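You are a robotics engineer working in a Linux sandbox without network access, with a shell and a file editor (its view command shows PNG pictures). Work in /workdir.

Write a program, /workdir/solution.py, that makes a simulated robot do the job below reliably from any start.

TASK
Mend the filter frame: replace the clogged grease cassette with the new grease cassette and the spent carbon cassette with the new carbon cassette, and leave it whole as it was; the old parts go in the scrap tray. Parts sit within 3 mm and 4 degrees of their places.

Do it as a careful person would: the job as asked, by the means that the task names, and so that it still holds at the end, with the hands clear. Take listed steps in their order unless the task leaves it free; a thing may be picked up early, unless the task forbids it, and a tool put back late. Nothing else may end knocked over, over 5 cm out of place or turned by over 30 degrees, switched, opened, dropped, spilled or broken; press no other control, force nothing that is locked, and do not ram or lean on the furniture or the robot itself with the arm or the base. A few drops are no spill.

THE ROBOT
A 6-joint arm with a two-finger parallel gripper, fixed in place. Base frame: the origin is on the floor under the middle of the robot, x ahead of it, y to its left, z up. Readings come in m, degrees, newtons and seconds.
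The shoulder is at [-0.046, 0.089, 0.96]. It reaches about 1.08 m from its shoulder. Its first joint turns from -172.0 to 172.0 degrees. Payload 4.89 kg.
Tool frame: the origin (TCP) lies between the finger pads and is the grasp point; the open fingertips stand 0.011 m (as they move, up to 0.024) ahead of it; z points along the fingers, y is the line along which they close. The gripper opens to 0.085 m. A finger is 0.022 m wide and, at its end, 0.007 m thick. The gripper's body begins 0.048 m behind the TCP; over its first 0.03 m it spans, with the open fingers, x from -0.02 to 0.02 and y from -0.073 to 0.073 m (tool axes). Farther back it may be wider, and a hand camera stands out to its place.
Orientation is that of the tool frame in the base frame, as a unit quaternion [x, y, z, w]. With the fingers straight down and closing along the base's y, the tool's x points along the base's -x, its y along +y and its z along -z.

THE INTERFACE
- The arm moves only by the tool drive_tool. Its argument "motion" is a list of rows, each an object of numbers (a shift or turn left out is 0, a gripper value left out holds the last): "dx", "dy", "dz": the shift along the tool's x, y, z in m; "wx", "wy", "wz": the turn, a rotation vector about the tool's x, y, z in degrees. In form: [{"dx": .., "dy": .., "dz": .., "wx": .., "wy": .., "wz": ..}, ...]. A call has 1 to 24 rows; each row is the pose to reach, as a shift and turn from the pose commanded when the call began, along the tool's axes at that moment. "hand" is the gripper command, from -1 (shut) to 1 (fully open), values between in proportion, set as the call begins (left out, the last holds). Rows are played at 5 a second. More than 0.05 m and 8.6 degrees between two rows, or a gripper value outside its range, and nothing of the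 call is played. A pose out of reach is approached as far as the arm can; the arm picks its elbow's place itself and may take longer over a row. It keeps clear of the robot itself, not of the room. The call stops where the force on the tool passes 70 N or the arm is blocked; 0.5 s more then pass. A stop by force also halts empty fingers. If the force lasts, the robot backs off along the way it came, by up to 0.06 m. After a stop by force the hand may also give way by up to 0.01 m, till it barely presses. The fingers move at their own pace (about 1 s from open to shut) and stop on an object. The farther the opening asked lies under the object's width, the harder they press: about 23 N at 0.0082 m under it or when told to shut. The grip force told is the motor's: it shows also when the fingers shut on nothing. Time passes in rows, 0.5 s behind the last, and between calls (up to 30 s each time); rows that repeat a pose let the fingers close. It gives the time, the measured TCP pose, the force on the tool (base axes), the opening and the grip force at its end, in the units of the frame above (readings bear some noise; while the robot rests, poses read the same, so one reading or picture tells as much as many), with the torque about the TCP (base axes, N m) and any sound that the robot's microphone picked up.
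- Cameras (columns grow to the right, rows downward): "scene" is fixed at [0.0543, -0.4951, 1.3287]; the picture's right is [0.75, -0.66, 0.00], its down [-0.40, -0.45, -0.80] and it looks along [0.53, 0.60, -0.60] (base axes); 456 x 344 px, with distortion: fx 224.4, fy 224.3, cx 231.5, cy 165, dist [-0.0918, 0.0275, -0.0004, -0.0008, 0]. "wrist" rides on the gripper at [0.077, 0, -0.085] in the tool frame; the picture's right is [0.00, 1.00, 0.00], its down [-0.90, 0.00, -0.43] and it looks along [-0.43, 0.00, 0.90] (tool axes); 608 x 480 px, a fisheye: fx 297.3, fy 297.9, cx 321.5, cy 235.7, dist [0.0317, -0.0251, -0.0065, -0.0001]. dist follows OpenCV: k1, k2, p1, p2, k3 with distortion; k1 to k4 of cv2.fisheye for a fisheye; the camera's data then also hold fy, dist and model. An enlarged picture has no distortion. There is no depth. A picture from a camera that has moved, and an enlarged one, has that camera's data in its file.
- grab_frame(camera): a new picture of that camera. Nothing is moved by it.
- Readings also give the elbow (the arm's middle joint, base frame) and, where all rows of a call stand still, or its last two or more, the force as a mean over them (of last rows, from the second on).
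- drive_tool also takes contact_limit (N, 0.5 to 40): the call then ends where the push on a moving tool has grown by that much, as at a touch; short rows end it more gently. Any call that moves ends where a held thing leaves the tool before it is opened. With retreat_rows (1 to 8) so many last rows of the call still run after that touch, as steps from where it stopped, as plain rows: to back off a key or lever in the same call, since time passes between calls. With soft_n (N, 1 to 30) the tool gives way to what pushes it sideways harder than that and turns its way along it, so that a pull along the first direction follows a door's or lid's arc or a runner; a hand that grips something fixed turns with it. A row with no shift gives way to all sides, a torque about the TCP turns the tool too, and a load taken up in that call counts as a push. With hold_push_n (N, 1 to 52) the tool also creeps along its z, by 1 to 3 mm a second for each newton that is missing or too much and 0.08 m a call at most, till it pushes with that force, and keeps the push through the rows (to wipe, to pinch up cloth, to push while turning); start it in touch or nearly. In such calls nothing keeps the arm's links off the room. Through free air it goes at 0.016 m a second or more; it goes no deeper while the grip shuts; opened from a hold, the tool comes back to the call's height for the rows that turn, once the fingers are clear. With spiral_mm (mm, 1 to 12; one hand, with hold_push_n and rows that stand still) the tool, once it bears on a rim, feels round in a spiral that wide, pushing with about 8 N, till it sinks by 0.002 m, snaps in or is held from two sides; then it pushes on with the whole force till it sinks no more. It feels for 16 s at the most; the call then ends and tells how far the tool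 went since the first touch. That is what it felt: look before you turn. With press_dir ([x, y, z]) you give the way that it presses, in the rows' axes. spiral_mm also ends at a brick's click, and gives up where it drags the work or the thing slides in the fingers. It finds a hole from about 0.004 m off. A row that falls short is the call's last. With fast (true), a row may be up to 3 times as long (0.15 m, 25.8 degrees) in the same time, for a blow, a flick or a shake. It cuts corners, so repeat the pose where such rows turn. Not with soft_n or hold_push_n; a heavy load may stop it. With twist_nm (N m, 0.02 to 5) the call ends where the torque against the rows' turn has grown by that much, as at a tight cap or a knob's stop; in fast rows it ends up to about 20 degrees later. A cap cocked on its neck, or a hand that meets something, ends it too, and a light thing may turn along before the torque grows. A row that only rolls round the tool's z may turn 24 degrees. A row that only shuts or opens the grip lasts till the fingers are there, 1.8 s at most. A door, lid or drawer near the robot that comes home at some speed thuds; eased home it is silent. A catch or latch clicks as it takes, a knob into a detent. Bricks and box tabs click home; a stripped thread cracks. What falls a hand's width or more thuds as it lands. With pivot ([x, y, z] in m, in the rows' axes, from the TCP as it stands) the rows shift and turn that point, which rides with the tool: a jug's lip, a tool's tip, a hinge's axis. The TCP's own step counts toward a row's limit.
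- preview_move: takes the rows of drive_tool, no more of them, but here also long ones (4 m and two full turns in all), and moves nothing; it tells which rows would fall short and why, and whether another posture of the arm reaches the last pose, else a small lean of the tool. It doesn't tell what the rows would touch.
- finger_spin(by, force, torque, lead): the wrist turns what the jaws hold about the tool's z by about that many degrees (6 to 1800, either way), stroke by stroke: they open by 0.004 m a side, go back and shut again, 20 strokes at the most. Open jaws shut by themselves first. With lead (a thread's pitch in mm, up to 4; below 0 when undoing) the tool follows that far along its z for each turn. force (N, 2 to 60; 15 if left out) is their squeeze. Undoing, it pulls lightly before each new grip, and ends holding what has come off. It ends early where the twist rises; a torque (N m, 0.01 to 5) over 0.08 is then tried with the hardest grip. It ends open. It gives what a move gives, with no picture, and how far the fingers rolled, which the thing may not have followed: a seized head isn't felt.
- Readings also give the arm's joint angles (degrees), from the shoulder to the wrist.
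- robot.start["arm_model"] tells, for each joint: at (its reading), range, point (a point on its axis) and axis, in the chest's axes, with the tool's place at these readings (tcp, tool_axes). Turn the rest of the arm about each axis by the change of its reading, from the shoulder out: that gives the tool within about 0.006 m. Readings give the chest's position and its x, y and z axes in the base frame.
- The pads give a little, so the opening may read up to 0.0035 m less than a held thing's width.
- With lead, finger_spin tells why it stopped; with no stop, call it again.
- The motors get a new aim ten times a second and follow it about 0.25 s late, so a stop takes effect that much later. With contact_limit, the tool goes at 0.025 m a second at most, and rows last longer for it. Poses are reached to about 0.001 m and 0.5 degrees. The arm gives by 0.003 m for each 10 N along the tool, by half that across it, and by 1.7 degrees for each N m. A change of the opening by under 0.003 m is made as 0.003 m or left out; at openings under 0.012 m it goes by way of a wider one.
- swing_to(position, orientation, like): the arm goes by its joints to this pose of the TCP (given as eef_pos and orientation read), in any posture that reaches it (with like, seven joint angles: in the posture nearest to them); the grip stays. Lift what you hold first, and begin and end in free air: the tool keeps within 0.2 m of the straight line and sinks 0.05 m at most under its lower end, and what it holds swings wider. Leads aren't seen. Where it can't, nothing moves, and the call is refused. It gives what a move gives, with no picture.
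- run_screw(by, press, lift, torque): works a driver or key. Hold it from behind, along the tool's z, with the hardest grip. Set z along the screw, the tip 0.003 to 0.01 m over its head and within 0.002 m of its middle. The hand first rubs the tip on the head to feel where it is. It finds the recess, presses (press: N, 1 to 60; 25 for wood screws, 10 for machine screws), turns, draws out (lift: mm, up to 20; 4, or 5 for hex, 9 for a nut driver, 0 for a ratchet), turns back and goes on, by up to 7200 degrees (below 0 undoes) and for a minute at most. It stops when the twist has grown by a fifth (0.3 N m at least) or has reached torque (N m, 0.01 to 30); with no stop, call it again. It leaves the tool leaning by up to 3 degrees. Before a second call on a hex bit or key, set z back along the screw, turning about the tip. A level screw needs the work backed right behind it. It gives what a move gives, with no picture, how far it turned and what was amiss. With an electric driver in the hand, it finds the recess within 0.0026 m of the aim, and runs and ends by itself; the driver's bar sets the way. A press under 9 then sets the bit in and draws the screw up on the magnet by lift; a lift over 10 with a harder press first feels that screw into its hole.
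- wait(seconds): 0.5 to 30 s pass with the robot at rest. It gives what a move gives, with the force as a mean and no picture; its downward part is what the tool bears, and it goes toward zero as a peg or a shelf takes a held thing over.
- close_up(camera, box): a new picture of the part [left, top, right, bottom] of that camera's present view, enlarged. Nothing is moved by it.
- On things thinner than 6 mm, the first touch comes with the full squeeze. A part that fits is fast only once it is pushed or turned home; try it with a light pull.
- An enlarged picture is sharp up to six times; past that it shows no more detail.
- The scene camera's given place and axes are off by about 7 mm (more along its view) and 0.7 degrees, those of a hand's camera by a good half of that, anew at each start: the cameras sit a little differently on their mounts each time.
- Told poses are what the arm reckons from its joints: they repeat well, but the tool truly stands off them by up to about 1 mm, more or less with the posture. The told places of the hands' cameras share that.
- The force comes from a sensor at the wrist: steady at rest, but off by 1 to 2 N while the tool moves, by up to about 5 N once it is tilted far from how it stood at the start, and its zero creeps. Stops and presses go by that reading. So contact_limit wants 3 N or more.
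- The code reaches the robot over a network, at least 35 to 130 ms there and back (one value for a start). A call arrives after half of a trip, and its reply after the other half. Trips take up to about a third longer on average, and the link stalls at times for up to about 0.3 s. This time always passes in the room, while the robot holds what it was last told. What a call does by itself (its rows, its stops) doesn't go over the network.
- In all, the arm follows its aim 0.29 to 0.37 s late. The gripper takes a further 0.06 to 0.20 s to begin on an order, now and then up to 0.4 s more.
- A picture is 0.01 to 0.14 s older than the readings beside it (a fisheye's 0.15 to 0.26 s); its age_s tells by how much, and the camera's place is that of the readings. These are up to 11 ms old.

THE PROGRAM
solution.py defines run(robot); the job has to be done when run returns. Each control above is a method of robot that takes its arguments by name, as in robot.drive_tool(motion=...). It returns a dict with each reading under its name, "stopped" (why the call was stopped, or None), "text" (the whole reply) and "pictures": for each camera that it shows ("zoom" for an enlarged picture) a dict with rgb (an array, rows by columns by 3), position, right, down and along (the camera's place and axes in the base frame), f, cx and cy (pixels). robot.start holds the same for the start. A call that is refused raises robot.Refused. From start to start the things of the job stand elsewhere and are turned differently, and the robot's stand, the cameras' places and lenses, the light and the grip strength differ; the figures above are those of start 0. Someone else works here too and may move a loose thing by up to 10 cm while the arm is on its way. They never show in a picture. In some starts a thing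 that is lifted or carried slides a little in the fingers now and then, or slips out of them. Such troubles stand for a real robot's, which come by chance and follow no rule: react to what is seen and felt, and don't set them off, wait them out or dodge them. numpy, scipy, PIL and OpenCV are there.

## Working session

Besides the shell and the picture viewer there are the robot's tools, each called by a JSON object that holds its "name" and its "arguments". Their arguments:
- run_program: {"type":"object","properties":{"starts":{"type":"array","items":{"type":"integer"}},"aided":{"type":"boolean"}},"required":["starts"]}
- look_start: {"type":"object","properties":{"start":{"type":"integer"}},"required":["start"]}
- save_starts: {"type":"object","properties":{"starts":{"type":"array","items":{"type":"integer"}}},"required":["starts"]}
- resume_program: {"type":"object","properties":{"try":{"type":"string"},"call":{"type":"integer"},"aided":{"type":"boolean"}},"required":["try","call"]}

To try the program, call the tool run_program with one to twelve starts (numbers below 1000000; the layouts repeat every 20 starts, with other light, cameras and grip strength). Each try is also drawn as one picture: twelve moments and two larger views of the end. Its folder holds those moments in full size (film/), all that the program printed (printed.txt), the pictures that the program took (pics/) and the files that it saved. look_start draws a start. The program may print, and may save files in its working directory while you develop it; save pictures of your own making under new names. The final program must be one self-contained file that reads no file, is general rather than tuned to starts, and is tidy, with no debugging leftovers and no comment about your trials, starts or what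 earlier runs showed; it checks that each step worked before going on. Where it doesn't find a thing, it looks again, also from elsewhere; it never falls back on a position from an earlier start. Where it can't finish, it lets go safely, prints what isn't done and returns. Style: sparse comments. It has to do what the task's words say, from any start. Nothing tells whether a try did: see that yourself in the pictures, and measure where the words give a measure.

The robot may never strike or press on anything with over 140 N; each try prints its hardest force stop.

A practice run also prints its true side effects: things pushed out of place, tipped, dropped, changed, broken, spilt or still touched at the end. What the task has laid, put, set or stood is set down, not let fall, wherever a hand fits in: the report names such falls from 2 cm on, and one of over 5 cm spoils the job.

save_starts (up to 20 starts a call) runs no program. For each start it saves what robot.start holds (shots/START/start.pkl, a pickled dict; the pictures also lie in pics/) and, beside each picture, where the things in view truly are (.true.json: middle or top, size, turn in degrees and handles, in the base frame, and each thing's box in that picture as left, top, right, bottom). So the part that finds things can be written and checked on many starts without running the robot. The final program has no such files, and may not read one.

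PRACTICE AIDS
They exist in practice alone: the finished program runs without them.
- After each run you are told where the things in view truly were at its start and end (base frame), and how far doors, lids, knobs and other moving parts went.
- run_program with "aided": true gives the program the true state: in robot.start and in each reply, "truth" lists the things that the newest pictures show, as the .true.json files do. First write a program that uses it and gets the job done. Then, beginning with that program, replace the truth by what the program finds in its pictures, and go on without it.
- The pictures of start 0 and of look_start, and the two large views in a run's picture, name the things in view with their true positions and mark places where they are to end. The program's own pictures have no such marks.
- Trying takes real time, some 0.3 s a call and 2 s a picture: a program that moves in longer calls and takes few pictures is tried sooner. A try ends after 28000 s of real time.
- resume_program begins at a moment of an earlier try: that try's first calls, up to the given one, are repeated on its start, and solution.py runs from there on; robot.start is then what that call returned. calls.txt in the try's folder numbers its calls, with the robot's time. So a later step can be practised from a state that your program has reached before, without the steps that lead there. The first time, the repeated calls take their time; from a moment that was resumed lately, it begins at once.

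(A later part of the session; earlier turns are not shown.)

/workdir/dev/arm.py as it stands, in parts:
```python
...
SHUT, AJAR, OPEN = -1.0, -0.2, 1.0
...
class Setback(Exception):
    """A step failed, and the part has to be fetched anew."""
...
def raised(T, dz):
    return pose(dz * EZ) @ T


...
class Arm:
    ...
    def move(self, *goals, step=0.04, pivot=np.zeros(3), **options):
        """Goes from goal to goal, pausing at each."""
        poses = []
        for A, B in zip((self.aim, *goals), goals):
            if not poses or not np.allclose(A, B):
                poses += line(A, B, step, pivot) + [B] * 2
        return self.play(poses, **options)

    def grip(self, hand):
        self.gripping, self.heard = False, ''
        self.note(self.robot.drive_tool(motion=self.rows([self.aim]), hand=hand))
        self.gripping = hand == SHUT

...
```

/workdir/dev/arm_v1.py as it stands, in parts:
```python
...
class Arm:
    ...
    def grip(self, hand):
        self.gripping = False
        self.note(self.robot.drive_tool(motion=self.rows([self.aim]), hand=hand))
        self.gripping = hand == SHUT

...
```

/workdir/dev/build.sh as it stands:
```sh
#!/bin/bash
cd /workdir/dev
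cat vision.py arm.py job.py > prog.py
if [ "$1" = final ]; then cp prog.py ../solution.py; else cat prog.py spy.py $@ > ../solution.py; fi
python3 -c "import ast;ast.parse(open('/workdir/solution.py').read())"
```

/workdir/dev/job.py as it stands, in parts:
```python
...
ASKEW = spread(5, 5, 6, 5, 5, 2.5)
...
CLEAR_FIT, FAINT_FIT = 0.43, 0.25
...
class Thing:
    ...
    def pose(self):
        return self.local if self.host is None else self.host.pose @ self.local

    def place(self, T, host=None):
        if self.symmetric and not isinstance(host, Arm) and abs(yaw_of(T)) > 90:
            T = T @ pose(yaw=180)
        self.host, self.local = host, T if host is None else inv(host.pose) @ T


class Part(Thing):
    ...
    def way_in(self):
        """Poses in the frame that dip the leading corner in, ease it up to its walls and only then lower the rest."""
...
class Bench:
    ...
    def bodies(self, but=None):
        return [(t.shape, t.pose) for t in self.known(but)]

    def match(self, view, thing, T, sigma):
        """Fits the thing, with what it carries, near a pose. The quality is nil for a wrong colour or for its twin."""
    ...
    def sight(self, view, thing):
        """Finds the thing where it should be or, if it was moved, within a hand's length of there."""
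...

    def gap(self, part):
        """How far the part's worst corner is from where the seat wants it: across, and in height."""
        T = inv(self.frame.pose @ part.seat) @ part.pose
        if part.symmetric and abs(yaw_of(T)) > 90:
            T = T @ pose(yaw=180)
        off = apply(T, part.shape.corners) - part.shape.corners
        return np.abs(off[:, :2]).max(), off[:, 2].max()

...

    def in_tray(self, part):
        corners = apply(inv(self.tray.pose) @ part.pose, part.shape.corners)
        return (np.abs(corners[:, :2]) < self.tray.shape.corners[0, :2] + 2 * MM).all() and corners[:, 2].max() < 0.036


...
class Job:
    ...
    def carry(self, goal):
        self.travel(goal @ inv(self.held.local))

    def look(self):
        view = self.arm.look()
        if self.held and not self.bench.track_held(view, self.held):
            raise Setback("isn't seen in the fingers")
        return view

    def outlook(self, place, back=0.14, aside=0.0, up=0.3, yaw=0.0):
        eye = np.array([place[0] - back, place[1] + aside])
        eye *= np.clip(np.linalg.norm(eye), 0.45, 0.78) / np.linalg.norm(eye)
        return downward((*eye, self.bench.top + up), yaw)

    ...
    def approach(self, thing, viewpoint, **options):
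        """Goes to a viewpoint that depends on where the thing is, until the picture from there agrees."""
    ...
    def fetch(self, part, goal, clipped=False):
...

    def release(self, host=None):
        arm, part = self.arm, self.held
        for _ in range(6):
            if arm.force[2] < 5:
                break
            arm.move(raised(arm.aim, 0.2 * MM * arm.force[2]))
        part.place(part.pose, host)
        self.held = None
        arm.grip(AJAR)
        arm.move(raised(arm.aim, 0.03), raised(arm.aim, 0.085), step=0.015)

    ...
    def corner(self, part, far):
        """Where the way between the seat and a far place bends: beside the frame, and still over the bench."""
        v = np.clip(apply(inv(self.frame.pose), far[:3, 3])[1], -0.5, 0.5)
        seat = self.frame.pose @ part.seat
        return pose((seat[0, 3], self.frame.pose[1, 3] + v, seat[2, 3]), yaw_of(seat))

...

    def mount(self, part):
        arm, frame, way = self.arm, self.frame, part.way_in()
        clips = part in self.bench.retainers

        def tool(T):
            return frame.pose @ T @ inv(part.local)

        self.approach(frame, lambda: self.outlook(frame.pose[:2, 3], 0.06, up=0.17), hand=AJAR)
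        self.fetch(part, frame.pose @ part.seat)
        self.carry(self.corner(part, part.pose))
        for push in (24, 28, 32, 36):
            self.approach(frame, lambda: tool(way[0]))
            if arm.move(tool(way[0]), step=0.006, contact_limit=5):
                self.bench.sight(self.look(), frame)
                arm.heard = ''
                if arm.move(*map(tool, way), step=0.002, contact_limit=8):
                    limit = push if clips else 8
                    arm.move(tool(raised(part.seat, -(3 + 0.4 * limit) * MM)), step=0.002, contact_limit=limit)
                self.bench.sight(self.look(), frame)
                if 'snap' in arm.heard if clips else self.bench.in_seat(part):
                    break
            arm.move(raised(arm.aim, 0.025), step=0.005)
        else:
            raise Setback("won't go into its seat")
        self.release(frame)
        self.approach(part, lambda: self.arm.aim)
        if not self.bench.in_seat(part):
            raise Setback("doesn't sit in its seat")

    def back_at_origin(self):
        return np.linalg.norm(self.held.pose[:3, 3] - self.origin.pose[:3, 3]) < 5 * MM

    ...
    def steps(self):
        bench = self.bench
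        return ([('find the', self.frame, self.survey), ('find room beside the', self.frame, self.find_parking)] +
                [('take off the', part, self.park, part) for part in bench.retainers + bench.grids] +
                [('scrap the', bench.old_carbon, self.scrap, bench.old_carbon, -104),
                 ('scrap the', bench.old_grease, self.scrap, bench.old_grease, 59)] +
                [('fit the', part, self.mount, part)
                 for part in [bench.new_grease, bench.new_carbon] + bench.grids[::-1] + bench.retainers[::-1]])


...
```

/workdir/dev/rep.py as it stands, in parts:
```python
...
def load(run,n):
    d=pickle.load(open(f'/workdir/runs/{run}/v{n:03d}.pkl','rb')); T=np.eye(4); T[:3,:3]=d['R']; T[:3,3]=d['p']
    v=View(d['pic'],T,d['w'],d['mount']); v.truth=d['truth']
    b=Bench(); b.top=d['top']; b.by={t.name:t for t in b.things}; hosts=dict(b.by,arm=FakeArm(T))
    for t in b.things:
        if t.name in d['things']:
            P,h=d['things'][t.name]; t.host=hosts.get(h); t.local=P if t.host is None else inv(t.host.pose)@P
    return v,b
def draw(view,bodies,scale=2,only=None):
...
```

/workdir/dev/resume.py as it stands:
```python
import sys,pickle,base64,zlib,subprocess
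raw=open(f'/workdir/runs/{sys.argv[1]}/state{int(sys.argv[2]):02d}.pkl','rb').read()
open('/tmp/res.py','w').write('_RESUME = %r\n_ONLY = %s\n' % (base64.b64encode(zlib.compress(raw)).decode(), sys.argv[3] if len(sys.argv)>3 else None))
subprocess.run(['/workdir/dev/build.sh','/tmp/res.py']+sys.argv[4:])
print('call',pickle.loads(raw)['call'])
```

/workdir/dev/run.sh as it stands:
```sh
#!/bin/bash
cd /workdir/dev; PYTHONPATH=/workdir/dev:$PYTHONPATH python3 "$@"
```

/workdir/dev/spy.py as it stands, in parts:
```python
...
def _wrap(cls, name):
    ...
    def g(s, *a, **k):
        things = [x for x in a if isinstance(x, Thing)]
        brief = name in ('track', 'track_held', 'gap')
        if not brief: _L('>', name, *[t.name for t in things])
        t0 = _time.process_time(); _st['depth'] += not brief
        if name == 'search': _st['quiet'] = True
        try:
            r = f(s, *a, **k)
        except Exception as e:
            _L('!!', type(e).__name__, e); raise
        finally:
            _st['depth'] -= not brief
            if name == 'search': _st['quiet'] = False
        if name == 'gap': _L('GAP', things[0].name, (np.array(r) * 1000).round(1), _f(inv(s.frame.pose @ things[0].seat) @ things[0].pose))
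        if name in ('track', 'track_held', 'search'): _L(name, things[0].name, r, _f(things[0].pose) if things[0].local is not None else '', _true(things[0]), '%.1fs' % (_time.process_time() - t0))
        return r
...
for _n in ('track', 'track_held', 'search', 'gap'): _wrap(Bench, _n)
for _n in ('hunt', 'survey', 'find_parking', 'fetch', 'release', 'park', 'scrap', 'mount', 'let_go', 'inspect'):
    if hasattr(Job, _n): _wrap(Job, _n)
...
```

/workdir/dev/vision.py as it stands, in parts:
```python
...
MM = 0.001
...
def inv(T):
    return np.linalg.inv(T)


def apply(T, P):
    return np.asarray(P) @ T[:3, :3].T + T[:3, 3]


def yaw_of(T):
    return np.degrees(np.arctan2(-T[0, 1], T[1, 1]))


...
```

```bash
cd /workdir/runs/019_start17; grep -n -E "STEP|!!" log.txt | cut -c1-150; grep -n "slipped" -B3 log.txt | cut -c1-330 | head -20
```

```text
1:STEP 0 call 0
73:STEP 1 call 10
80:STEP 2 call 15
102:STEP 3 call 33
124:STEP 4 call 51
146:STEP 5 call 69
164:  !! Setback slipped out of the fingers
189:STEP 6 call 104
219:STEP 7 call 126
248:STEP 8 call 147
295:STEP 9 call 172
313:  !! Setback slipped out of the fingers
403:  !! Setback isn't seen in the fingers
511:  !! Setback isn't seen in the fingers
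570:  !! Setback isn't seen in the fingers
595:    !! Setback slipped out of the fingers
596:  !! Setback slipped out of the fingers
634:  !! Setback isn't seen in the fingers
161-  fit blue q 0.58 d [-0.1 -0.7 -4.1 -0.1 -0.1 -0.1] [471.4 -525.4 858.0 y-0.27 p-0.17 r-0.14]
162-  track_held left grid True [471.4 -525.4 858.0 y-0.27 p-0.17 r-0.14] TRUE [0.472, -0.525] y0.0 tilt 0 z0.858 0.1s
163-  #84 drive 15 {'contact_limit': 5} t 180.1 [0.4718, -0.5245, 0.8296] F [0.3, -0.3, 0.1] T [0.03, 0.05, 0.01] w 0.0 20.2  stopped in row 9: the held thing left the tool; the commanded pose is now the measured one
164:  !! Setback slipped out of the fingers
--
310-    #185 drive 5  t 344.7 [0.822, -0.1216, 0.8231] F [0.3, 0.4, -1.5] T [-0.08, 0.06, 0.01] w 0.0101 25.7  
311-  #186 drive 16  t 348.6 [0.617, -0.1203, 0.8397] F [0.4, 0.3, -1.3] T [-0.05, 0.07, 0.0] w 0.0101 25.7  
312-  #187 drive 15  t 350.9 [0.6166, 0.0864, 0.8559] F [0.2, 0.1, 0.2] T [-0.02, 0.03, 0.03] w 0.0 20.7  stopped in row 9: the held thing left the tool; the commanded pose is now the measured one
313:  !! Setback slipped out of the fingers
--
592-    #334 drive 1 {'hand': -1.0} t 589.0 [0.6195, -0.0081, 0.7889] F [0.5, 0.2, 1.2] T [-0.1, 0.24, 0.0] w 0.0101 25.2  
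593-    #335 drive 7  t 591.0 [0.6193, -0.0081, 0.8049] F [0.1, -0.4, -1.1] T [0.07, 0.02, -0.01] w 0.0101 26.1  
594-    #336 drive 5  t 592.6 [0.6192, -0.0079, 0.8239] F [0.7, -0.6, -0.3] T [0.07, 0.09, 0.0] w 0.0 18.5  stopped in row 5: the held thing left the tool; the commanded pose is now the measured one
595:    !! Setback slipped out of the fingers
596:  !! Setback slipped out of the fingers
```

```bash
cd /workdir/runs/019_start17; awk '/^STEP 8/,/^STEP 10/' log.txt | cut -c1-200 | head -130
```

```text
STEP 8 call 147
> mount new grease cassette
  #148 drive 18 {'hand': -0.2} t 289.8 [0.5481, 0.2452, 0.9224] F [0.2, 0.4, -0.4] T [-0.06, 0.04, 0.02] w 0.034 0.1  
  #149 picture v026 [548.1 245.2 922.4 y-179.88 p-0.34 r179.66]
  fit white q 0.78 d [-0.5 -0.2 -0.1  0.   0.1 -0. ] [606.3 245.7 751.6 y-0.18 p0.13 r-0.06]
  track filter frame True [606.3 245.7 751.6 y-0.18 p0.13 r-0.06] TRUE [0.623, 0.247] y0.0 tilt 0 z0.752 0.1s
  > fetch new grease cassette
    #152 drive 17 {'hand': -0.2} t 294.1 [0.5164, -0.0688, 0.8806] F [0.1, 0.6, 0.1] T [-0.08, 0.02, 0.01] w 0.034 0.0  
    #153 picture v027 [516.4 -68.8 880.6 y90.32 p-0.08 r-179.60]
    fit white q 0.75 d [ 0.3  1.6 -0.4 -0.  -0.1 -0.1] [585.6 -66.6 751.7 y-0.05 p-0.09 r-0.01]
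    track new grease cassette True [585.6 -66.6 751.7 y-0.05 p-0.09 r-0.01] TRUE [0.587, -0.066] y0.0 tilt 0 z0.752 0.2s
    #156 drive 4  t 295.9 [0.5154, -0.0672, 0.8398] F [0.6, 0.1, 0.1] T [-0.04, 0.1, 0.02] w 0.034 0.1  
    #157 drive 10 {'contact_limit': 6} t 298.8 [0.5157, -0.0673, 0.795] F [0.4, 0.1, 0.3] T [-0.02, 0.07, 0.02] w 0.034 0.0  
    #158 drive 1 {'hand': -1.0} t 300.3 [0.5157, -0.0673, 0.7951] F [0.1, 0.2, 0.1] T [-0.14, -0.01, 0.03] w 0.012 25.5  
    #159 drive 7  t 302.3 [0.5152, -0.0668, 0.8115] F [0.0, 0.0, -1.2] T [-0.02, 0.06, 0.0] w 0.012 25.7  
    #160 drive 5  t 304.0 [0.5152, -0.0668, 0.8293] F [0.6, 0.2, -1.2] T [-0.07, 0.1, 0.0] w 0.012 25.8  
  #161 drive 6  t 305.9 [0.5362, -0.0667, 0.8459] F [-0.1, 0.5, -1.1] T [-0.1, 0.04, 0.03] w 0.012 25.6  
  #162 drive 13  t 309.2 [0.5355, 0.2451, 0.8492] F [0.3, 0.2, -0.7] T [-0.04, 0.07, 0.0] w 0.012 25.4  
  #163 picture v028 [535.5 245.1 849.2 y89.65 p1.94 r178.70]
  fit white q 0.72 d [-0.1 -0.6 -0.   0.   0.1 -0.2] [606.3 243.6 807.5 y-0.38 p-1.40 r-1.86]
  track_held new grease cassette True [606.3 243.6 807.5 y-0.38 p-1.40 r-1.86] TRUE [0.606, 0.245] y0.0 tilt 2 z0.802 0.1s
  fit white q 0.73 d [ 0.5  0.4 -0.2  0.  -0.  -0. ] [606.8 246.1 751.4 y-0.22 p0.13 r-0.03]
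  track filter frame True [606.8 246.1 751.4 y-0.22 p0.13 r-0.03] TRUE [0.623, 0.247] y0.0 tilt 0 z0.752 0.1s
  #164 drive 7 {'contact_limit': 5} t 311.5 [0.5362, 0.2465, 0.8242] F [0.1, -0.3, -0.6] T [0.03, 0.04, 0.02] w 0.012 26.0  
  #165 picture v029 [536.2 246.5 824.2 y89.65 p1.94 r178.70]
  fit white q 0.73 d [-0.2 -0.1 -0.1 -0.  -0.1 -0. ] [606.9 244.9 782.4 y-0.39 p-1.46 r-1.88]
  track_held new grease cassette True [606.9 244.9 782.4 y-0.39 p-1.46 r-1.88] TRUE [0.607, 0.247] y0.0 tilt 2 z0.777 0.1s
  fit white q 0.73 d [-0.1 -0.1  0.5 -0.  -0.1 -0. ] [606.7 245.9 751.9 y-0.25 p0.07 r-0.04]
  track filter frame True [606.7 245.9 751.9 y-0.25 p0.07 r-0.04] TRUE [0.623, 0.247] y0.0 tilt 0 z0.752 0.1s
  #166 drive 22 {'contact_limit': 8} t 316.9 [0.5368, 0.2455, 0.8135] F [0.1, 0.2, -0.2] T [-0.04, 0.07, 0.0] w 0.012 26.0  
  #167 drive 13 {'contact_limit': 8} t 319.6 [0.537, 0.2456, 0.799] F [0.3, -0.1, 0.2] T [0.0, 0.07, 0.0] w 0.012 25.8  stopped in row 11: the force on the tool changed by as much as was asked; the co
  #168 picture v030 [537.0 245.6 799.0 y89.92 p0.08 r-179.92]
  fit white q 0.77 d [ 0.3  0.2 -0.  -0.1 -0.1 -0. ] [606.9 245.8 755.4 y-0.21 p-0.12 r-0.15]
  track_held new grease cassette True [606.9 245.8 755.4 y-0.21 p-0.12 r-0.15] TRUE [0.608, 0.247] y0.0 tilt 0 z0.756 0.1s
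  fit white q 0.62 d [ 0.   0.3 -0.3 -0.  -0.1  0. ] [606.7 246.2 751.6 y-0.24 p-0.07 r-0.09]
  track filter frame True [606.7 246.2 751.6 y-0.24 p-0.07 r-0.09] TRUE [0.623, 0.247] y0.0 tilt 0 z0.752 0.1s
  GAP new grease cassette [0.4 0. ] [0.2 -0.4 -0.2 y0.03 p-0.05 r-0.06]
  > release filter frame
    #169 drive 1 {'hand': -0.2} t 321.1 [0.537, 0.2456, 0.7991] F [0.7, -0.2, -0.1] T [0.03, 0.11, -0.01] w 0.034 0.0  
    #170 drive 11  t 324.0 [0.5368, 0.2458, 0.8841] F [0.1, 0.4, -0.3] T [-0.07, 0.03, 0.01] w 0.034 0.0  
  #171 drive 3  t 325.3 [0.5369, 0.2458, 0.8841] F [0.4, 0.2, -0.6] T [-0.03, 0.07, 0.01] w 0.034 0.1  
  #172 picture v031 [536.9 245.8 884.1 y89.92 p0.08 r-179.92]
  fit white q 0.78 d [-0.3 -0.1  0.2 -0.1 -0.   0. ] [606.4 246.1 751.8 y-0.22 p-0.09 r-0.15]
  track filter frame True [606.4 246.1 751.8 y-0.22 p-0.09 r-0.15] TRUE [0.623, 0.247] y0.0 tilt 0 z0.752 0.1s
  fit white q 0.70 d [ 0.1  0.  -0.5 -0.  -0.  -0. ] [606.7 245.8 755.1 y-0.20 p-0.16 r-0.21]
  track new grease cassette True [606.7 245.8 755.1 y-0.20 p-0.16 r-0.21] TRUE [0.608, 0.247] y0.0 tilt 0 z0.756 0.1s
  GAP new grease cassette [ 0.4 -0.5] [0.4 -0.4 -0.7 y0.02 p-0.07 r-0.06]
STEP 9 call 172
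> mount new carbon cassette
  #173 drive 18 {'hand': -0.2} t 329.9 [0.5463, 0.2466, 0.9224] F [0.1, 0.3, -0.8] T [-0.08, 0.03, -0.02] w 0.034 0.1  
  #174 picture v032 [546.3 246.6 922.4 y180.00 p0.11 r179.89]
  fit white q 0.78 d [-0.1 -0.2  0.   0.   0.2  0. ] [606.3 246.0 751.8 y-0.19 p0.09 r-0.14]
  track filter frame True [606.3 246.0 751.8 y-0.19 p0.09 r-0.14] TRUE [0.623, 0.247] y0.0 tilt 0 z0.752 0.1s
  > fetch new carbon cassette
    #177 drive 19 {'hand': -0.2} t 334.9 [0.821, -0.1212, 0.8832] F [0.2, 0.2, 0.2] T [-0.04, 0.05, 0.03] w 0.034 0.1  
    #178 picture v033 [821.0 -121.2 883.2 y98.76 p0.07 r-179.91]
    fit black q 0.69 d [ 0.1  1.  -0.9 -0.1 -0.  -0.2] [821.9 -121.9 751.1 y-81.52 p-0.03 r-0.12]
    track new carbon cassette True [821.9 -121.9 751.1 y-81.52 p-0.03 r-0.12] TRUE [0.823, -0.121] y98.0 tilt 0 z0.752 0.1s
    #181 drive 4  t 336.6 [0.8218, -0.1217, 0.833] F [0.4, 0.2, 0.7] T [-0.03, 0.08, 0.03] w 0.034 0.0  
    #182 drive 10 {'contact_limit': 6} t 339.4 [0.8221, -0.1219, 0.7881] F [0.6, 0.4, 0.9] T [-0.06, 0.09, 0.02] w 0.034 0.1  
    #183 drive 1 {'hand': -1.0} t 340.9 [0.8221, -0.1219, 0.7882] F [0.8, 0.4, 0.7] T [-0.09, 0.04, 0.01] w 0.0101 25.5  
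    #184 drive 7  t 343.0 [0.8219, -0.1215, 0.8036] F [-0.3, 0.6, -1.6] T [-0.12, -0.06, -0.02] w 0.0101 26.1  
    #185 drive 5  t 344.7 [0.822, -0.1216, 0.8231] F [0.3, 0.4, -1.5] T [-0.08, 0.06, 0.01] w 0.0101 25.7  
  #186 drive 16  t 348.6 [0.617, -0.1203, 0.8397] F [0.4, 0.3, -1.3] T [-0.05, 0.07, 0.0] w 0.0101 25.7  
  #187 drive 15  t 350.9 [0.6166, 0.0864, 0.8559] F [0.2, 0.1, 0.2] T [-0.02, 0.03, 0.03] w 0.0 20.7  stopped in row 9: the held thing left the tool; the commanded pose is now the measured one
  !! Setback slipped out of the fingers
> let_go
  #188 drive 1 {'hand': -0.2} t 352.3 [0.6166, 0.0865, 0.856] F [0.5, -0.4, -0.4] T [0.04, 0.07, 0.01] w 0.034 0.1  
  #189 drive 6  t 354.2 [0.6169, 0.0867, 0.9021] F [0.9, 0.2, -0.5] T [-0.05, 0.15, -0.01] w 0.034 0.1  
> mount new carbon cassette
  #190 drive 10 {'hand': -0.2} t 356.9 [0.5462, 0.2466, 0.9225] F [0.9, -0.2, 0.0] T [0.02, 0.12, -0.01] w 0.034 0.1  
  #191 picture v034 [546.2 246.6 922.5 y180.00 p0.00 r180.00]
  fit white q 0.75 d [ 0.1 -0.1 -0.  -0.   0.1  0. ] [606.4 245.9 751.8 y-0.16 p0.21 r-0.15]
  track filter frame True [606.4 245.9 751.8 y-0.16 p0.21 r-0.15] TRUE [0.623, 0.247] y0.0 tilt 0 z0.752 0.1s
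  > fetch new carbon cassette
    #194 drive 10 {'hand': -0.2} t 359.9 [0.6156, 0.0857, 0.8738] F [0.1, 0.8, 0.2] T [-0.15, 0.02, 0.01] w 0.034 0.0  
    #195 picture v035 [615.6 85.7 873.8 y-180.00 p-0.11 r179.89]
    fit black q 0.11 d [-0.3  1.1 -0.8 -0.   0.1  0.3] [615.5 86.7 751.2 y0.09 p0.07 r-0.01]
    track new carbon cassette False [615.8 85.6 752.0 y-0.25 p0.00 r0.00] TRUE [0.617, -0.007] y-180.0 tilt 0 z0.752 0.1s
    > search new carbon cassette
      cand q 0.67/0.67 [615.6 -7.5 751.5 y-179.84 p-0.07 r0.06]
      cand q 0.66/0.66 [615.7 -7.6 751.4 y-179.82 p-0.08 r0.06]
      cand q 0.65/0.65 [615.4 -6.0 752.1 y0.06 p0.24 r-0.31]
      cand q 0.54/0.54 [613.6 2.2 756.2 y-1.51 p1.85 r-2.43]
    search new carbon cassette True [615.6 -7.5 751.5 y0.16 p0.07 r-0.06] TRUE [0.617, -0.007] y-180.0 tilt 0 z0.752 0.7s
    #198 drive 8 {'hand': -0.2} t 363.1 [0.6153, -0.0068, 0.8738] F [0.2, 0.5, -0.3] T [-0.08, 0.05, 0.01] w 0.034 0.0  
    #199 picture v036 [615.3 -6.8 873.8 y-180.00 p-0.11 r179.89]
    fit black q 0.66 d [-0.1  0.5 -0.   0.   0.1  0.1] [615.5 -6.9 751.4 y0.22 p0.18 r-0.04]
    track new carbon cassette True [615.5 -6.9 751.4 y0.22 p0.18 r-0.04] TRUE [0.617, -0.007] y-180.0 tilt 0 z0.752 0.1s
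    #202 drive 4  t 364.8 [0.6153, -0.0068, 0.8333] F [0.9, 0.4, 0.3] T [-0.07, 0.14, 0.01] w 0.034 0.0  
    #203 drive 10 {'contact_limit': 6} t 367.7 [0.6158, -0.007, 0.7886] F [0.1, 0.1, 0.1] T [-0.01, 0.0, 0.0] w 0.034 0.1  
    #204 drive 1 {'hand': -1.0} t 369.2 [0.6158, -0.007, 0.7887] F [0.4, 0.2, 0.0] T [0.06, 0.04, 0.03] w 0.0101 26.1  
    #205 drive 7  t 371.2 [0.6155, -0.0071, 0.8047] F [0.4, 0.3, -1.7] T [-0.05, 0.06, 0.02] w 0.0101 25.2  
    #206 drive 5  t 372.9 [0.6153, -0.0066, 0.8237] F [0.5, 0.5, -1.1] T [-0.06, 0.05, 0.01] w 0.0101 25.7  
  #207 drive 6  t 374.8 [0.6171, -0.0065, 0.8399] F [0.0, 0.3, -1.5] T [-0.07, 0.01, -0.01] w 0.0101 25.5  
  #208 drive 12  t 377.9 [0.6173, 0.2465, 0.8568] F [0.6, -0.3, -1.3] T [0.0, 0.07, 0.02] w 0.0101 26.2  
  #209 picture v037 [617.3 246.5 856.8 y179.86 p-1.95 r-178.39]
  fit black q 0.63 d [ 1.1  0.   0.5  0.  -0.  -0.1] [616.9 245.5 820.0 y-0.16 p1.97 r-1.73]
  track_held new carbon cassette True [616.9 245.5 820.0 y-0.16 p1.97 r-1.73] TRUE [0.617, 0.246] y-180.0 tilt 2 z0.815 0.1s
  fit white q 0.83 d [ 0.5  0.4  0.1  0.1 -0.   0. ] [606.9 246.3 752.0 y-0.15 p0.17 r-0.08]
  track filter frame True [606.9 246.3 752.0 y-0.15 p0.17 r-0.08] TRUE [0.623, 0.247] y0.0 tilt 0 z0.752 0.1s
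  #210 drive 9 {'contact_limit': 5} t 380.7 [0.6176, 0.2466, 0.8186] F [0.4, 0.6, -0.5] T [-0.09, 0.08, 0.0] w 0.0101 25.7  
  #211 picture v038 [617.6 246.6 818.6 y179.86 p-1.95 r-178.39]
  fit black q 0.69 d [-2.  -0.1 -0.7 -0.1 -0.1 -0.1] [615.2 245.5 781.3 y-0.22 p1.92 r-1.80]
  track_held new carbon cassette True [615.2 245.5 781.3 y-0.22 p1.92 r-1.80] TRUE [0.618, 0.246] y-180.0 tilt 2 z0.776 0.1s
  fit white q 0.81 d [ 0.1  0.3 -0.1  0.1 -0.1  0. ] [607.0 246.6 751.9 y-0.15 p0.08 r-0.01]
  track filter frame True [607.0 246.6 751.9 y-0.15 p0.08 r-0.01] TRUE [0.623, 0.247] y0.0 tilt 0 z0.752 0.1s
  #212 drive 23 {'contact_limit': 8} t 386.2 [0.6188, 0.2471, 0.8063] F [0.7, 0.0, -1.2] T [0.0, 0.09, 0.02] w 0.0101 25.4  
  #213 drive 10 {'contact_limit': 8} t 388.5 [0.6189, 0.247, 0.7976] F [0.5, -0.1, 0.5] T [-0.02, 0.03, 0.05] w 0.0101 25.6  stopped in row 9: the force on the tool changed by as much as was asked; th
  #214 picture v039 [618.9 247.0 797.6 y179.89 p-0.11 r-180.00]
  fit black q 0.45 d [ 1.  -0.1  6.3 -0.1  0.   0. ] [618.7 246.8 766.5 y-0.18 p0.10 r-0.28]
  track_held new carbon cassette True [618.7 246.8 766.5 y-0.18 p0.10 r-0.28] TRUE [0.62, 0.247] y-180.0 tilt 0 z0.761 0.1s
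  fit white q 0.80 d [ 0.1 -0.4  0.   0.1 -0.  -0. ] [607.1 246.2 751.9 y-0.15 p0.07 r0.11]
  track filter frame True [607.1 246.2 751.9 y-0.15 p0.07 r0.11] TRUE [0.623, 0.247] y0.0 tilt 0 z0.752 0.1s
  GAP new carbon cassette [1.2 6.4] [1.1 0.7 5.6 y-0.03 p0.03 r-0.38]
  #215 drive 8  t 390.9 [0.6188, 0.2473, 0.8221] F [0.7, 0.3, -1.3] T [-0.06, 0.1, 0.02] w 0.0101 25.6  
  #216 drive 6  t 392.8 [0.6181, 0.246, 0.8501] F [0.1, 0.0, -0.8] T [0.01, 0.0, 0.02] w 0.0101 25.9  
  #217 picture v040 [618.1 246.0 850.1 y179.86 p-1.83 r-178.39]
  fit black q 0.61 d [ 0.8  0.2 -6.1  0.3  0.1  0.1] [617.6 244.9 812.9 y-0.11 p1.96 r-1.62]
  track_held new carbon cassette True [617.6 244.9 812.9 y-0.11 p1.96 r-1.62] TRUE [0.618, 0.246] y-180.0 tilt 2 z0.808 0.1s
  fit white q 0.83 d [ 0.  -0.1  0.   0.  -0.  -0. ] [607.1 246.1 752.0 y-0.16 p0.02 r0.11]
  track filter frame True [607.1 246.1 752.0 y-0.16 p0.02 r0.11] TRUE [0.623, 0.247] y0.0 tilt 0 z0.752 0.1s
  #218 drive 8 {'contact_limit': 5} t 395.3 [0.6175, 0.2469, 0.8188] F [0.5, 0.4, -1.0] T [-0.07, 0.1, 0.03] w 0.0101 26.3  
  #219 picture v041 [617.5 246.9 818.8 y179.97 p-1.95 r-178.51]
  fit black q 0.67 d [-1.7 -0.3 -0.3 -0.3 -0.2 -0.2] [615.2 245.6 781.3 y-0.19 p1.91 r-1.81]
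  track_held new carbon cassette True [615.2 245.6 781.3 y-0.19 p1.91 r-1.81] TRUE [0.618, 0.246] y-180.0 tilt 2 z0.777 0.1s
  fit white q 0.82 d [-0.1  0.1 -0.1  0.  -0.  -0. ] [607.1 246.1 751.8 y-0.17 p0.02 r0.13]
  track filter frame True [607.1 246.1 751.8 y-0.17 p0.02 r0.13] TRUE [0.623, 0.247] y0.0 tilt 0 z0.752 0.1s
  #220 drive 23 {'contact_limit': 8} t 400.8 [0.6189, 0.2464, 0.8064] F [-0.5, 0.5, -0.9] T [-0.11, 0.06, 0.0] w 0.0101 25.8  
  #221 drive 10 {'contact_limit': 8} t 403.1 [0.6191, 0.2467, 0.7977] F [0.3, 0.2, 1.0] T [-0.08, 0.06, 0.03] w 0.0101 25.8  stopped in row 9: the force on the tool changed by as much as was asked; th
```

```bash
cd /workdir/dev; cat > /tmp/a.py <<'EOF'
from rep import *
ims=[]
for n in (37,38,39):
    v,b=load('019_start17',n)
    im=np.asarray(v.pic['rgb'])[:,:,::-1]
    im=(255*(im/255.)**0.6).astype(np.uint8)
    ims.append(cv2.resize(im[60:400,20:608],None,fx=1.35,fy=1.35,interpolation=cv2.INTER_CUBIC))
    if n==39: ims.append(cv2.resize(draw(v,b.bodies(),2,b.new_carbon.shape)[120:800,40:],ims[0].shape[1::-1],interpolation=cv2.INTER_AREA))
cv2.imwrite('/tmp/o.png',np.vstack([np.hstack(ims[:2]),np.hstack(ims[2:])]))
EOF
./run.sh /tmp/a.py; grep -n -B6 "isn't seen" ../runs/019_start17/log.txt | cut -c1-200 | head -24
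```

```text
397-  #228 drive 24 {'contact_limit': 8} t 416.0 [0.6186, 0.246, 0.8062] F [0.5, 0.8, -0.5] T [-0.14, 0.06, 0.01] w 0.0101 25.9  
398-  #229 drive 10 {'contact_limit': 8} t 418.3 [0.6185, 0.2461, 0.7975] F [1.0, 0.3, 1.0] T [-0.06, 0.14, 0.02] w 0.0101 25.2  stopped in row 9: the force on the tool changed by as much as was asked
399-  #230 picture v045 [618.5 246.1 797.5 y179.66 p-0.00 r179.77]
400-  fit black q 0.00 d [-0.1 -0.1  6.  -0.1  0.1 -0.1] [617.7 245.9 766.5 y-0.14 p0.12 r0.12]
401-  fit black q 0.00 d [-0.2 -0.1  6.  -0.1  0.1 -0.1] [617.7 245.9 766.5 y-0.15 p0.11 r0.11]
402-  track_held new carbon cassette False [617.9 246.0 760.5 y-0.03 p0.01 r0.19] TRUE [0.619, 0.246] y-180.0 tilt 0 z0.761 0.1s
403:  !! Setback isn't seen in the fingers
--
505-  #281 drive 23 {'contact_limit': 8} t 505.5 [0.6205, 0.2462, 0.8162] F [-0.4, 0.6, -0.5] T [-0.11, 0.04, 0.02] w 0.0101 25.9  
506-  #282 drive 10 {'contact_limit': 8} t 507.8 [0.6201, 0.2456, 0.8074] F [0.8, 0.3, 0.2] T [-0.02, 0.1, 0.03] w 0.0101 25.8  stopped in row 9: the force on the tool changed by as much as was asked;
507-  #283 picture v059 [620.1 245.6 807.4 y-179.99 p-1.37 r178.97]
508-  fit black q 0.02 d [-0.8  0.1  6.4  0.3  0.4 -0. ] [617.4 245.7 766.6 y-0.15 p0.13 r0.30]
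509-  fit black q 0.02 d [-0.4  0.1  6.4  0.2  0.4 -0. ] [617.8 245.7 766.6 y-0.14 p0.12 r0.28]
510-  track_held new carbon cassette False [618.2 245.6 760.2 y-0.12 p-0.24 r0.04] TRUE [0.62, 0.246] y-180.0 tilt 0 z0.761 0.1s
511:  !! Setback isn't seen in the fingers
--
564-  track filter frame True [607.3 245.6 752.0 y-0.19 p-0.02 r0.24] TRUE [0.624, 0.247] y0.0 tilt 0 z0.752 0.1s
565-  #315 drive 9 {'contact_limit': 5} t 561.4 [0.6205, 0.245, 0.8163] F [0.2, -0.4, -0.5] T [0.03, 0.01, 0.0] w 0.0101 25.6  
566-  #316 picture v066 [620.5 245.0 816.3 y179.54 p-7.45 r-178.25]
567-  fit black q 0.07 d [-0.3 -0.5 -2.2 -0.6  0.5 -0.3] [617.4 243.6 779.5 y-0.37 p2.21 r-1.85]
568-  fit black q 0.10 d [ 0.2 -0.8 -2.2 -0.5  0.5 -0.3] [617.9 243.3 779.5 y-0.41 p2.21 r-1.71]
569-  track_held new carbon cassette False [617.8 244.2 781.7 y-0.08 p1.75 r-1.23] TRUE [0.619, 0.245] y-180.0 tilt 3 z0.774 0.2s
570:  !! Setback isn't seen in the fingers
--
```

View /tmp/o.png

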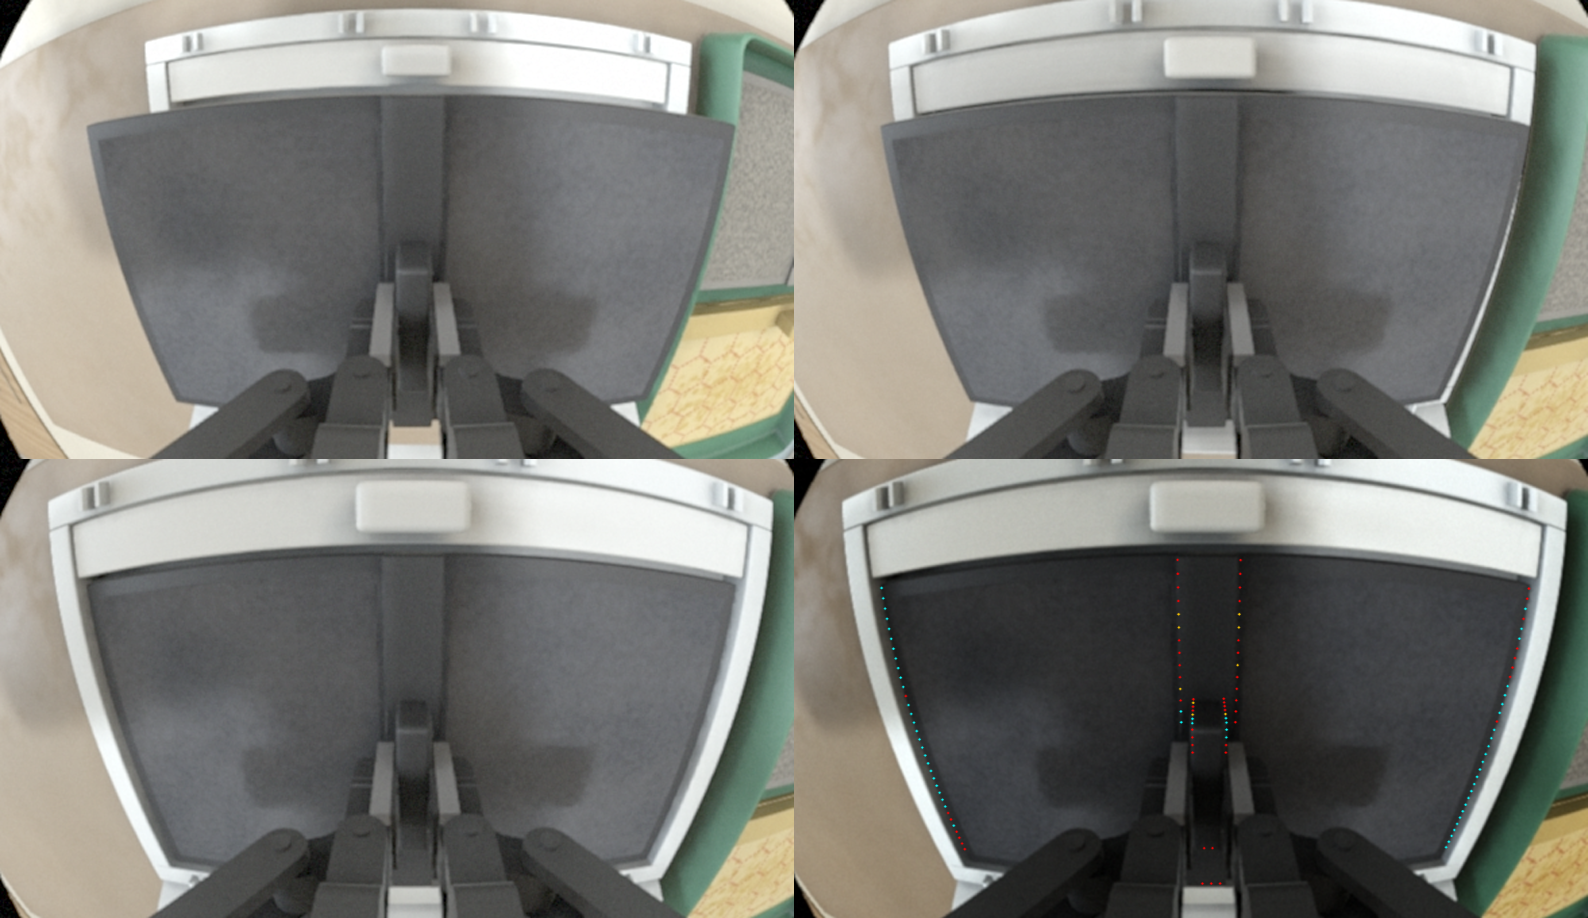

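```bash
cd /workdir/dev; python3 - <<'EOF'
def sub(f, a, b):
    s=open(f).read(); assert s.count(a)==1,(f,a,s.count(a)); open(f,'w').write(s.replace(a,b))
s=open('job.py').read()
i=s.index("    def gap("); j=s.index("    def in_tray(")
s=s[:i]+'''    def gap(self, part, T):
        """How far the worst corner of the part at this pose is from where the seat wants it: across, and in height."""
        T = inv(self.frame.pose @ part.seat) @ T
        if part.symmetric and abs(yaw_of(T)) > 90:
            T = T @ pose(yaw=180)
        off = apply(T, part.shape.corners) - part.shape.corners
        return np.abs(off[:, :2]).max(), off[:, 2].max()

    def rides_up(self, view, part):
        """Whether the part is clearly seen to rest on an edge of its seat; the walls blur its outline once it is in."""
        self.sight(view, self.frame)
        T, quality = self.match(view, part, part.pose, ASKEW)
        across, above = self.gap(part, T)
        if quality >= CLEAR_FIT and (across > 5 * MM or above > 0.75 * part.depth):
            part.place(T, part.host)
            return True
        return False

'''+s[j:]
i=s.index("    def mount("); j=s.index("    def back_at_origin(")
s=s[:i]+'''    def insert(self, part, push):
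        """Brings the held part into its seat and presses it down. Returns whether it got to the bottom."""
        arm, frame, way = self.arm, self.frame, part.way_in()

        def tool(T):
            return frame.pose @ T @ inv(part.local)

        self.approach(frame, lambda: tool(way[0]))
        arm.heard = ''
        if arm.move(tool(way[0]), step=0.006, contact_limit=5) and arm.move(*map(tool, way), step=0.002, contact_limit=8):
            arm.move(tool(raised(part.seat, -(3 + 0.4 * push) * MM)), step=0.002, contact_limit=push)
        return self.bench.gap(part, part.pose)[1] < 3 * MM

    def is_fast(self):
        """Whether the held retainer was heard to snap in, or else resists a light pull."""
        arm = self.arm
        if arm.snapped():
            return True
        self.ease()
        rest, force = arm.aim, arm.force[2]
        arm.move(raised(rest, 4 * MM), step=0.001)
        resists = arm.force[2] < min(force, 0) - 3.5
        arm.move(rest)
        return resists

    def lay_in(self, part):
        self.bring(part)
        for _ in range(4):
            if self.insert(part, 8) and not self.bench.rides_up(self.arm.look(), part):
                self.release(self.frame)
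                if self.bench.rides_up(self.look(), part):
                    raise Setback("doesn't sit in its seat")
                part.local = part.seat
                return
            self.arm.move(raised(self.arm.aim, 0.025), step=0.005)
        raise Setback("won't go into its seat")

    def clip_in(self, part):
        self.bring(part)
        for push in (24, 28, 32, 36):
            self.insert(part, push)
            if self.is_fast():
                self.release(self.frame)
                part.local = part.seat
                if 'pop' in self.arm.heard and not self.arm.snapped():
                    raise Setback('sprang out of its clips')
                return
            self.arm.move(raised(self.arm.aim, 0.025), step=0.005)
        raise Setback("won't snap into its clips")

    def bring(self, part):
        frame = self.frame
        self.approach(frame, lambda: self.outlook(frame.pose[:2, 3], 0.06, up=0.17), hand=AJAR)
        self.fetch(part, frame.pose @ part.seat, part.host is frame and part in self.bench.retainers)
        self.carry(self.corner(part, part.pose))

'''+s[j:]
open('job.py','w').write(s)
sub('job.py', """    def release(self, host=None):
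        arm, part = self.arm, self.held
        for _ in range(6):
            if arm.force[2] < 5:
                break
            arm.move(raised(arm.aim, 0.2 * MM * arm.force[2]))
""", """    def ease(self):
        for _ in range(6):
            if self.arm.force[2] > 4:
                self.arm.move(raised(self.arm.aim, 0.25 * MM * self.arm.force[2]))

    def release(self, host=None):
        arm, part = self.arm, self.held
        self.ease()
""")
sub('job.py', """                [('fit the', part, self.mount, part)
                 for part in [bench.new_grease, bench.new_carbon] + bench.grids[::-1] + bench.retainers[::-1]])""",
"""                [('lay in the', part, self.lay_in, part) for part in [bench.new_grease, bench.new_carbon] + bench.grids[::-1]] +
                [('clip in the', part, self.clip_in, part) for part in bench.retainers[::-1]])""")
sub('arm.py', "        self.gripping, self.heard = False, ''\n", "        self.gripping = False\n")
sub('arm.py', "    def look(self):", """    def snapped(self):
        return self.heard.rfind('snap') > self.heard.rfind('pop')

    def look(self):""")
sub('spy.py', "@ things[0].pose))", "@ a[1]))")
sub('spy.py', "'scrap', 'mount',", "'scrap', 'lay_in', 'clip_in', 'insert', 'is_fast',")
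EOF
python3 resume.py 019_start17 9
```

```text
call 172
```

{"name": "resume_program", "arguments": {"try": "019_start17", "call": 172, "aided": true}}

```text
start 17: the program ran to its end; ended at 554 s after 140 calls; force stops 0; side effects: none; picture: runs/020_start17/film.png
truly, at the start (base frame, m): filter frame middle [0.624, 0.247, 0.792], turned -90.0 degrees; new grease cassette middle [0.587, -0.066, 0.771], turned -90.0 degrees; new carbon cassette middle [0.823, -0.121, 0.767], turned 8.0 degrees; backing grid middle [0.618, 0.312, 0.779], turned -90.0 degrees; backing grid middle [0.618, 0.182, 0.779], turned -90.0 degrees; wire retainer middle [0.608, 0.312, 0.795], turned -90.0 degrees; wire retainer middle [0.608, 0.182, 0.795], turned -90.0 degrees; clogged grease cassette middle [0.608, 0.247, 0.775], turned -90.0 degrees; spent carbon cassette middle [0.618, 0.247, 0.776], turned -90.0 degrees; scrap top [0.692, 0.544, 0.756], turned -90.0 degrees; brown work board middle [0.692, 0.239, 0.746], turned -90.0 degrees
truly, at the end (base frame, m): filter frame middle [0.624, 0.247, 0.792], turned -90.0 degrees; new grease cassette middle [0.608, 0.247, 0.775], turned -90.0 degrees; new carbon cassette middle [0.619, 0.247, 0.776], turned 90.0 degrees; backing grid middle [0.619, 0.312, 0.779], turned -90.0 degrees; backing grid middle [0.619, 0.182, 0.779], turned -90.0 degrees; wire retainer middle [0.608, 0.312, 0.795], turned -90.0 degrees; wire retainer middle [0.608, 0.182, 0.795], turned -90.0 degrees; clogged grease cassette middle [0.753, 0.534, 0.775], turned -90.0 degrees; spent carbon cassette middle [0.59, 0.534, 0.771], turned -90.0 degrees; scrap top [0.692, 0.544, 0.756], turned -90.0 degrees; brown work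 board middle [0.692, 0.239, 0.746], turned -90.0 degrees; scrap tray middle [0.692, 0.544, 0.772], turned -90.0 degrees; leaflet middle [1.013, 0.216, 0.873], turned -91.0 degrees
the new carbon cassette slipped out of the fingers
The filter frame is mended.
```

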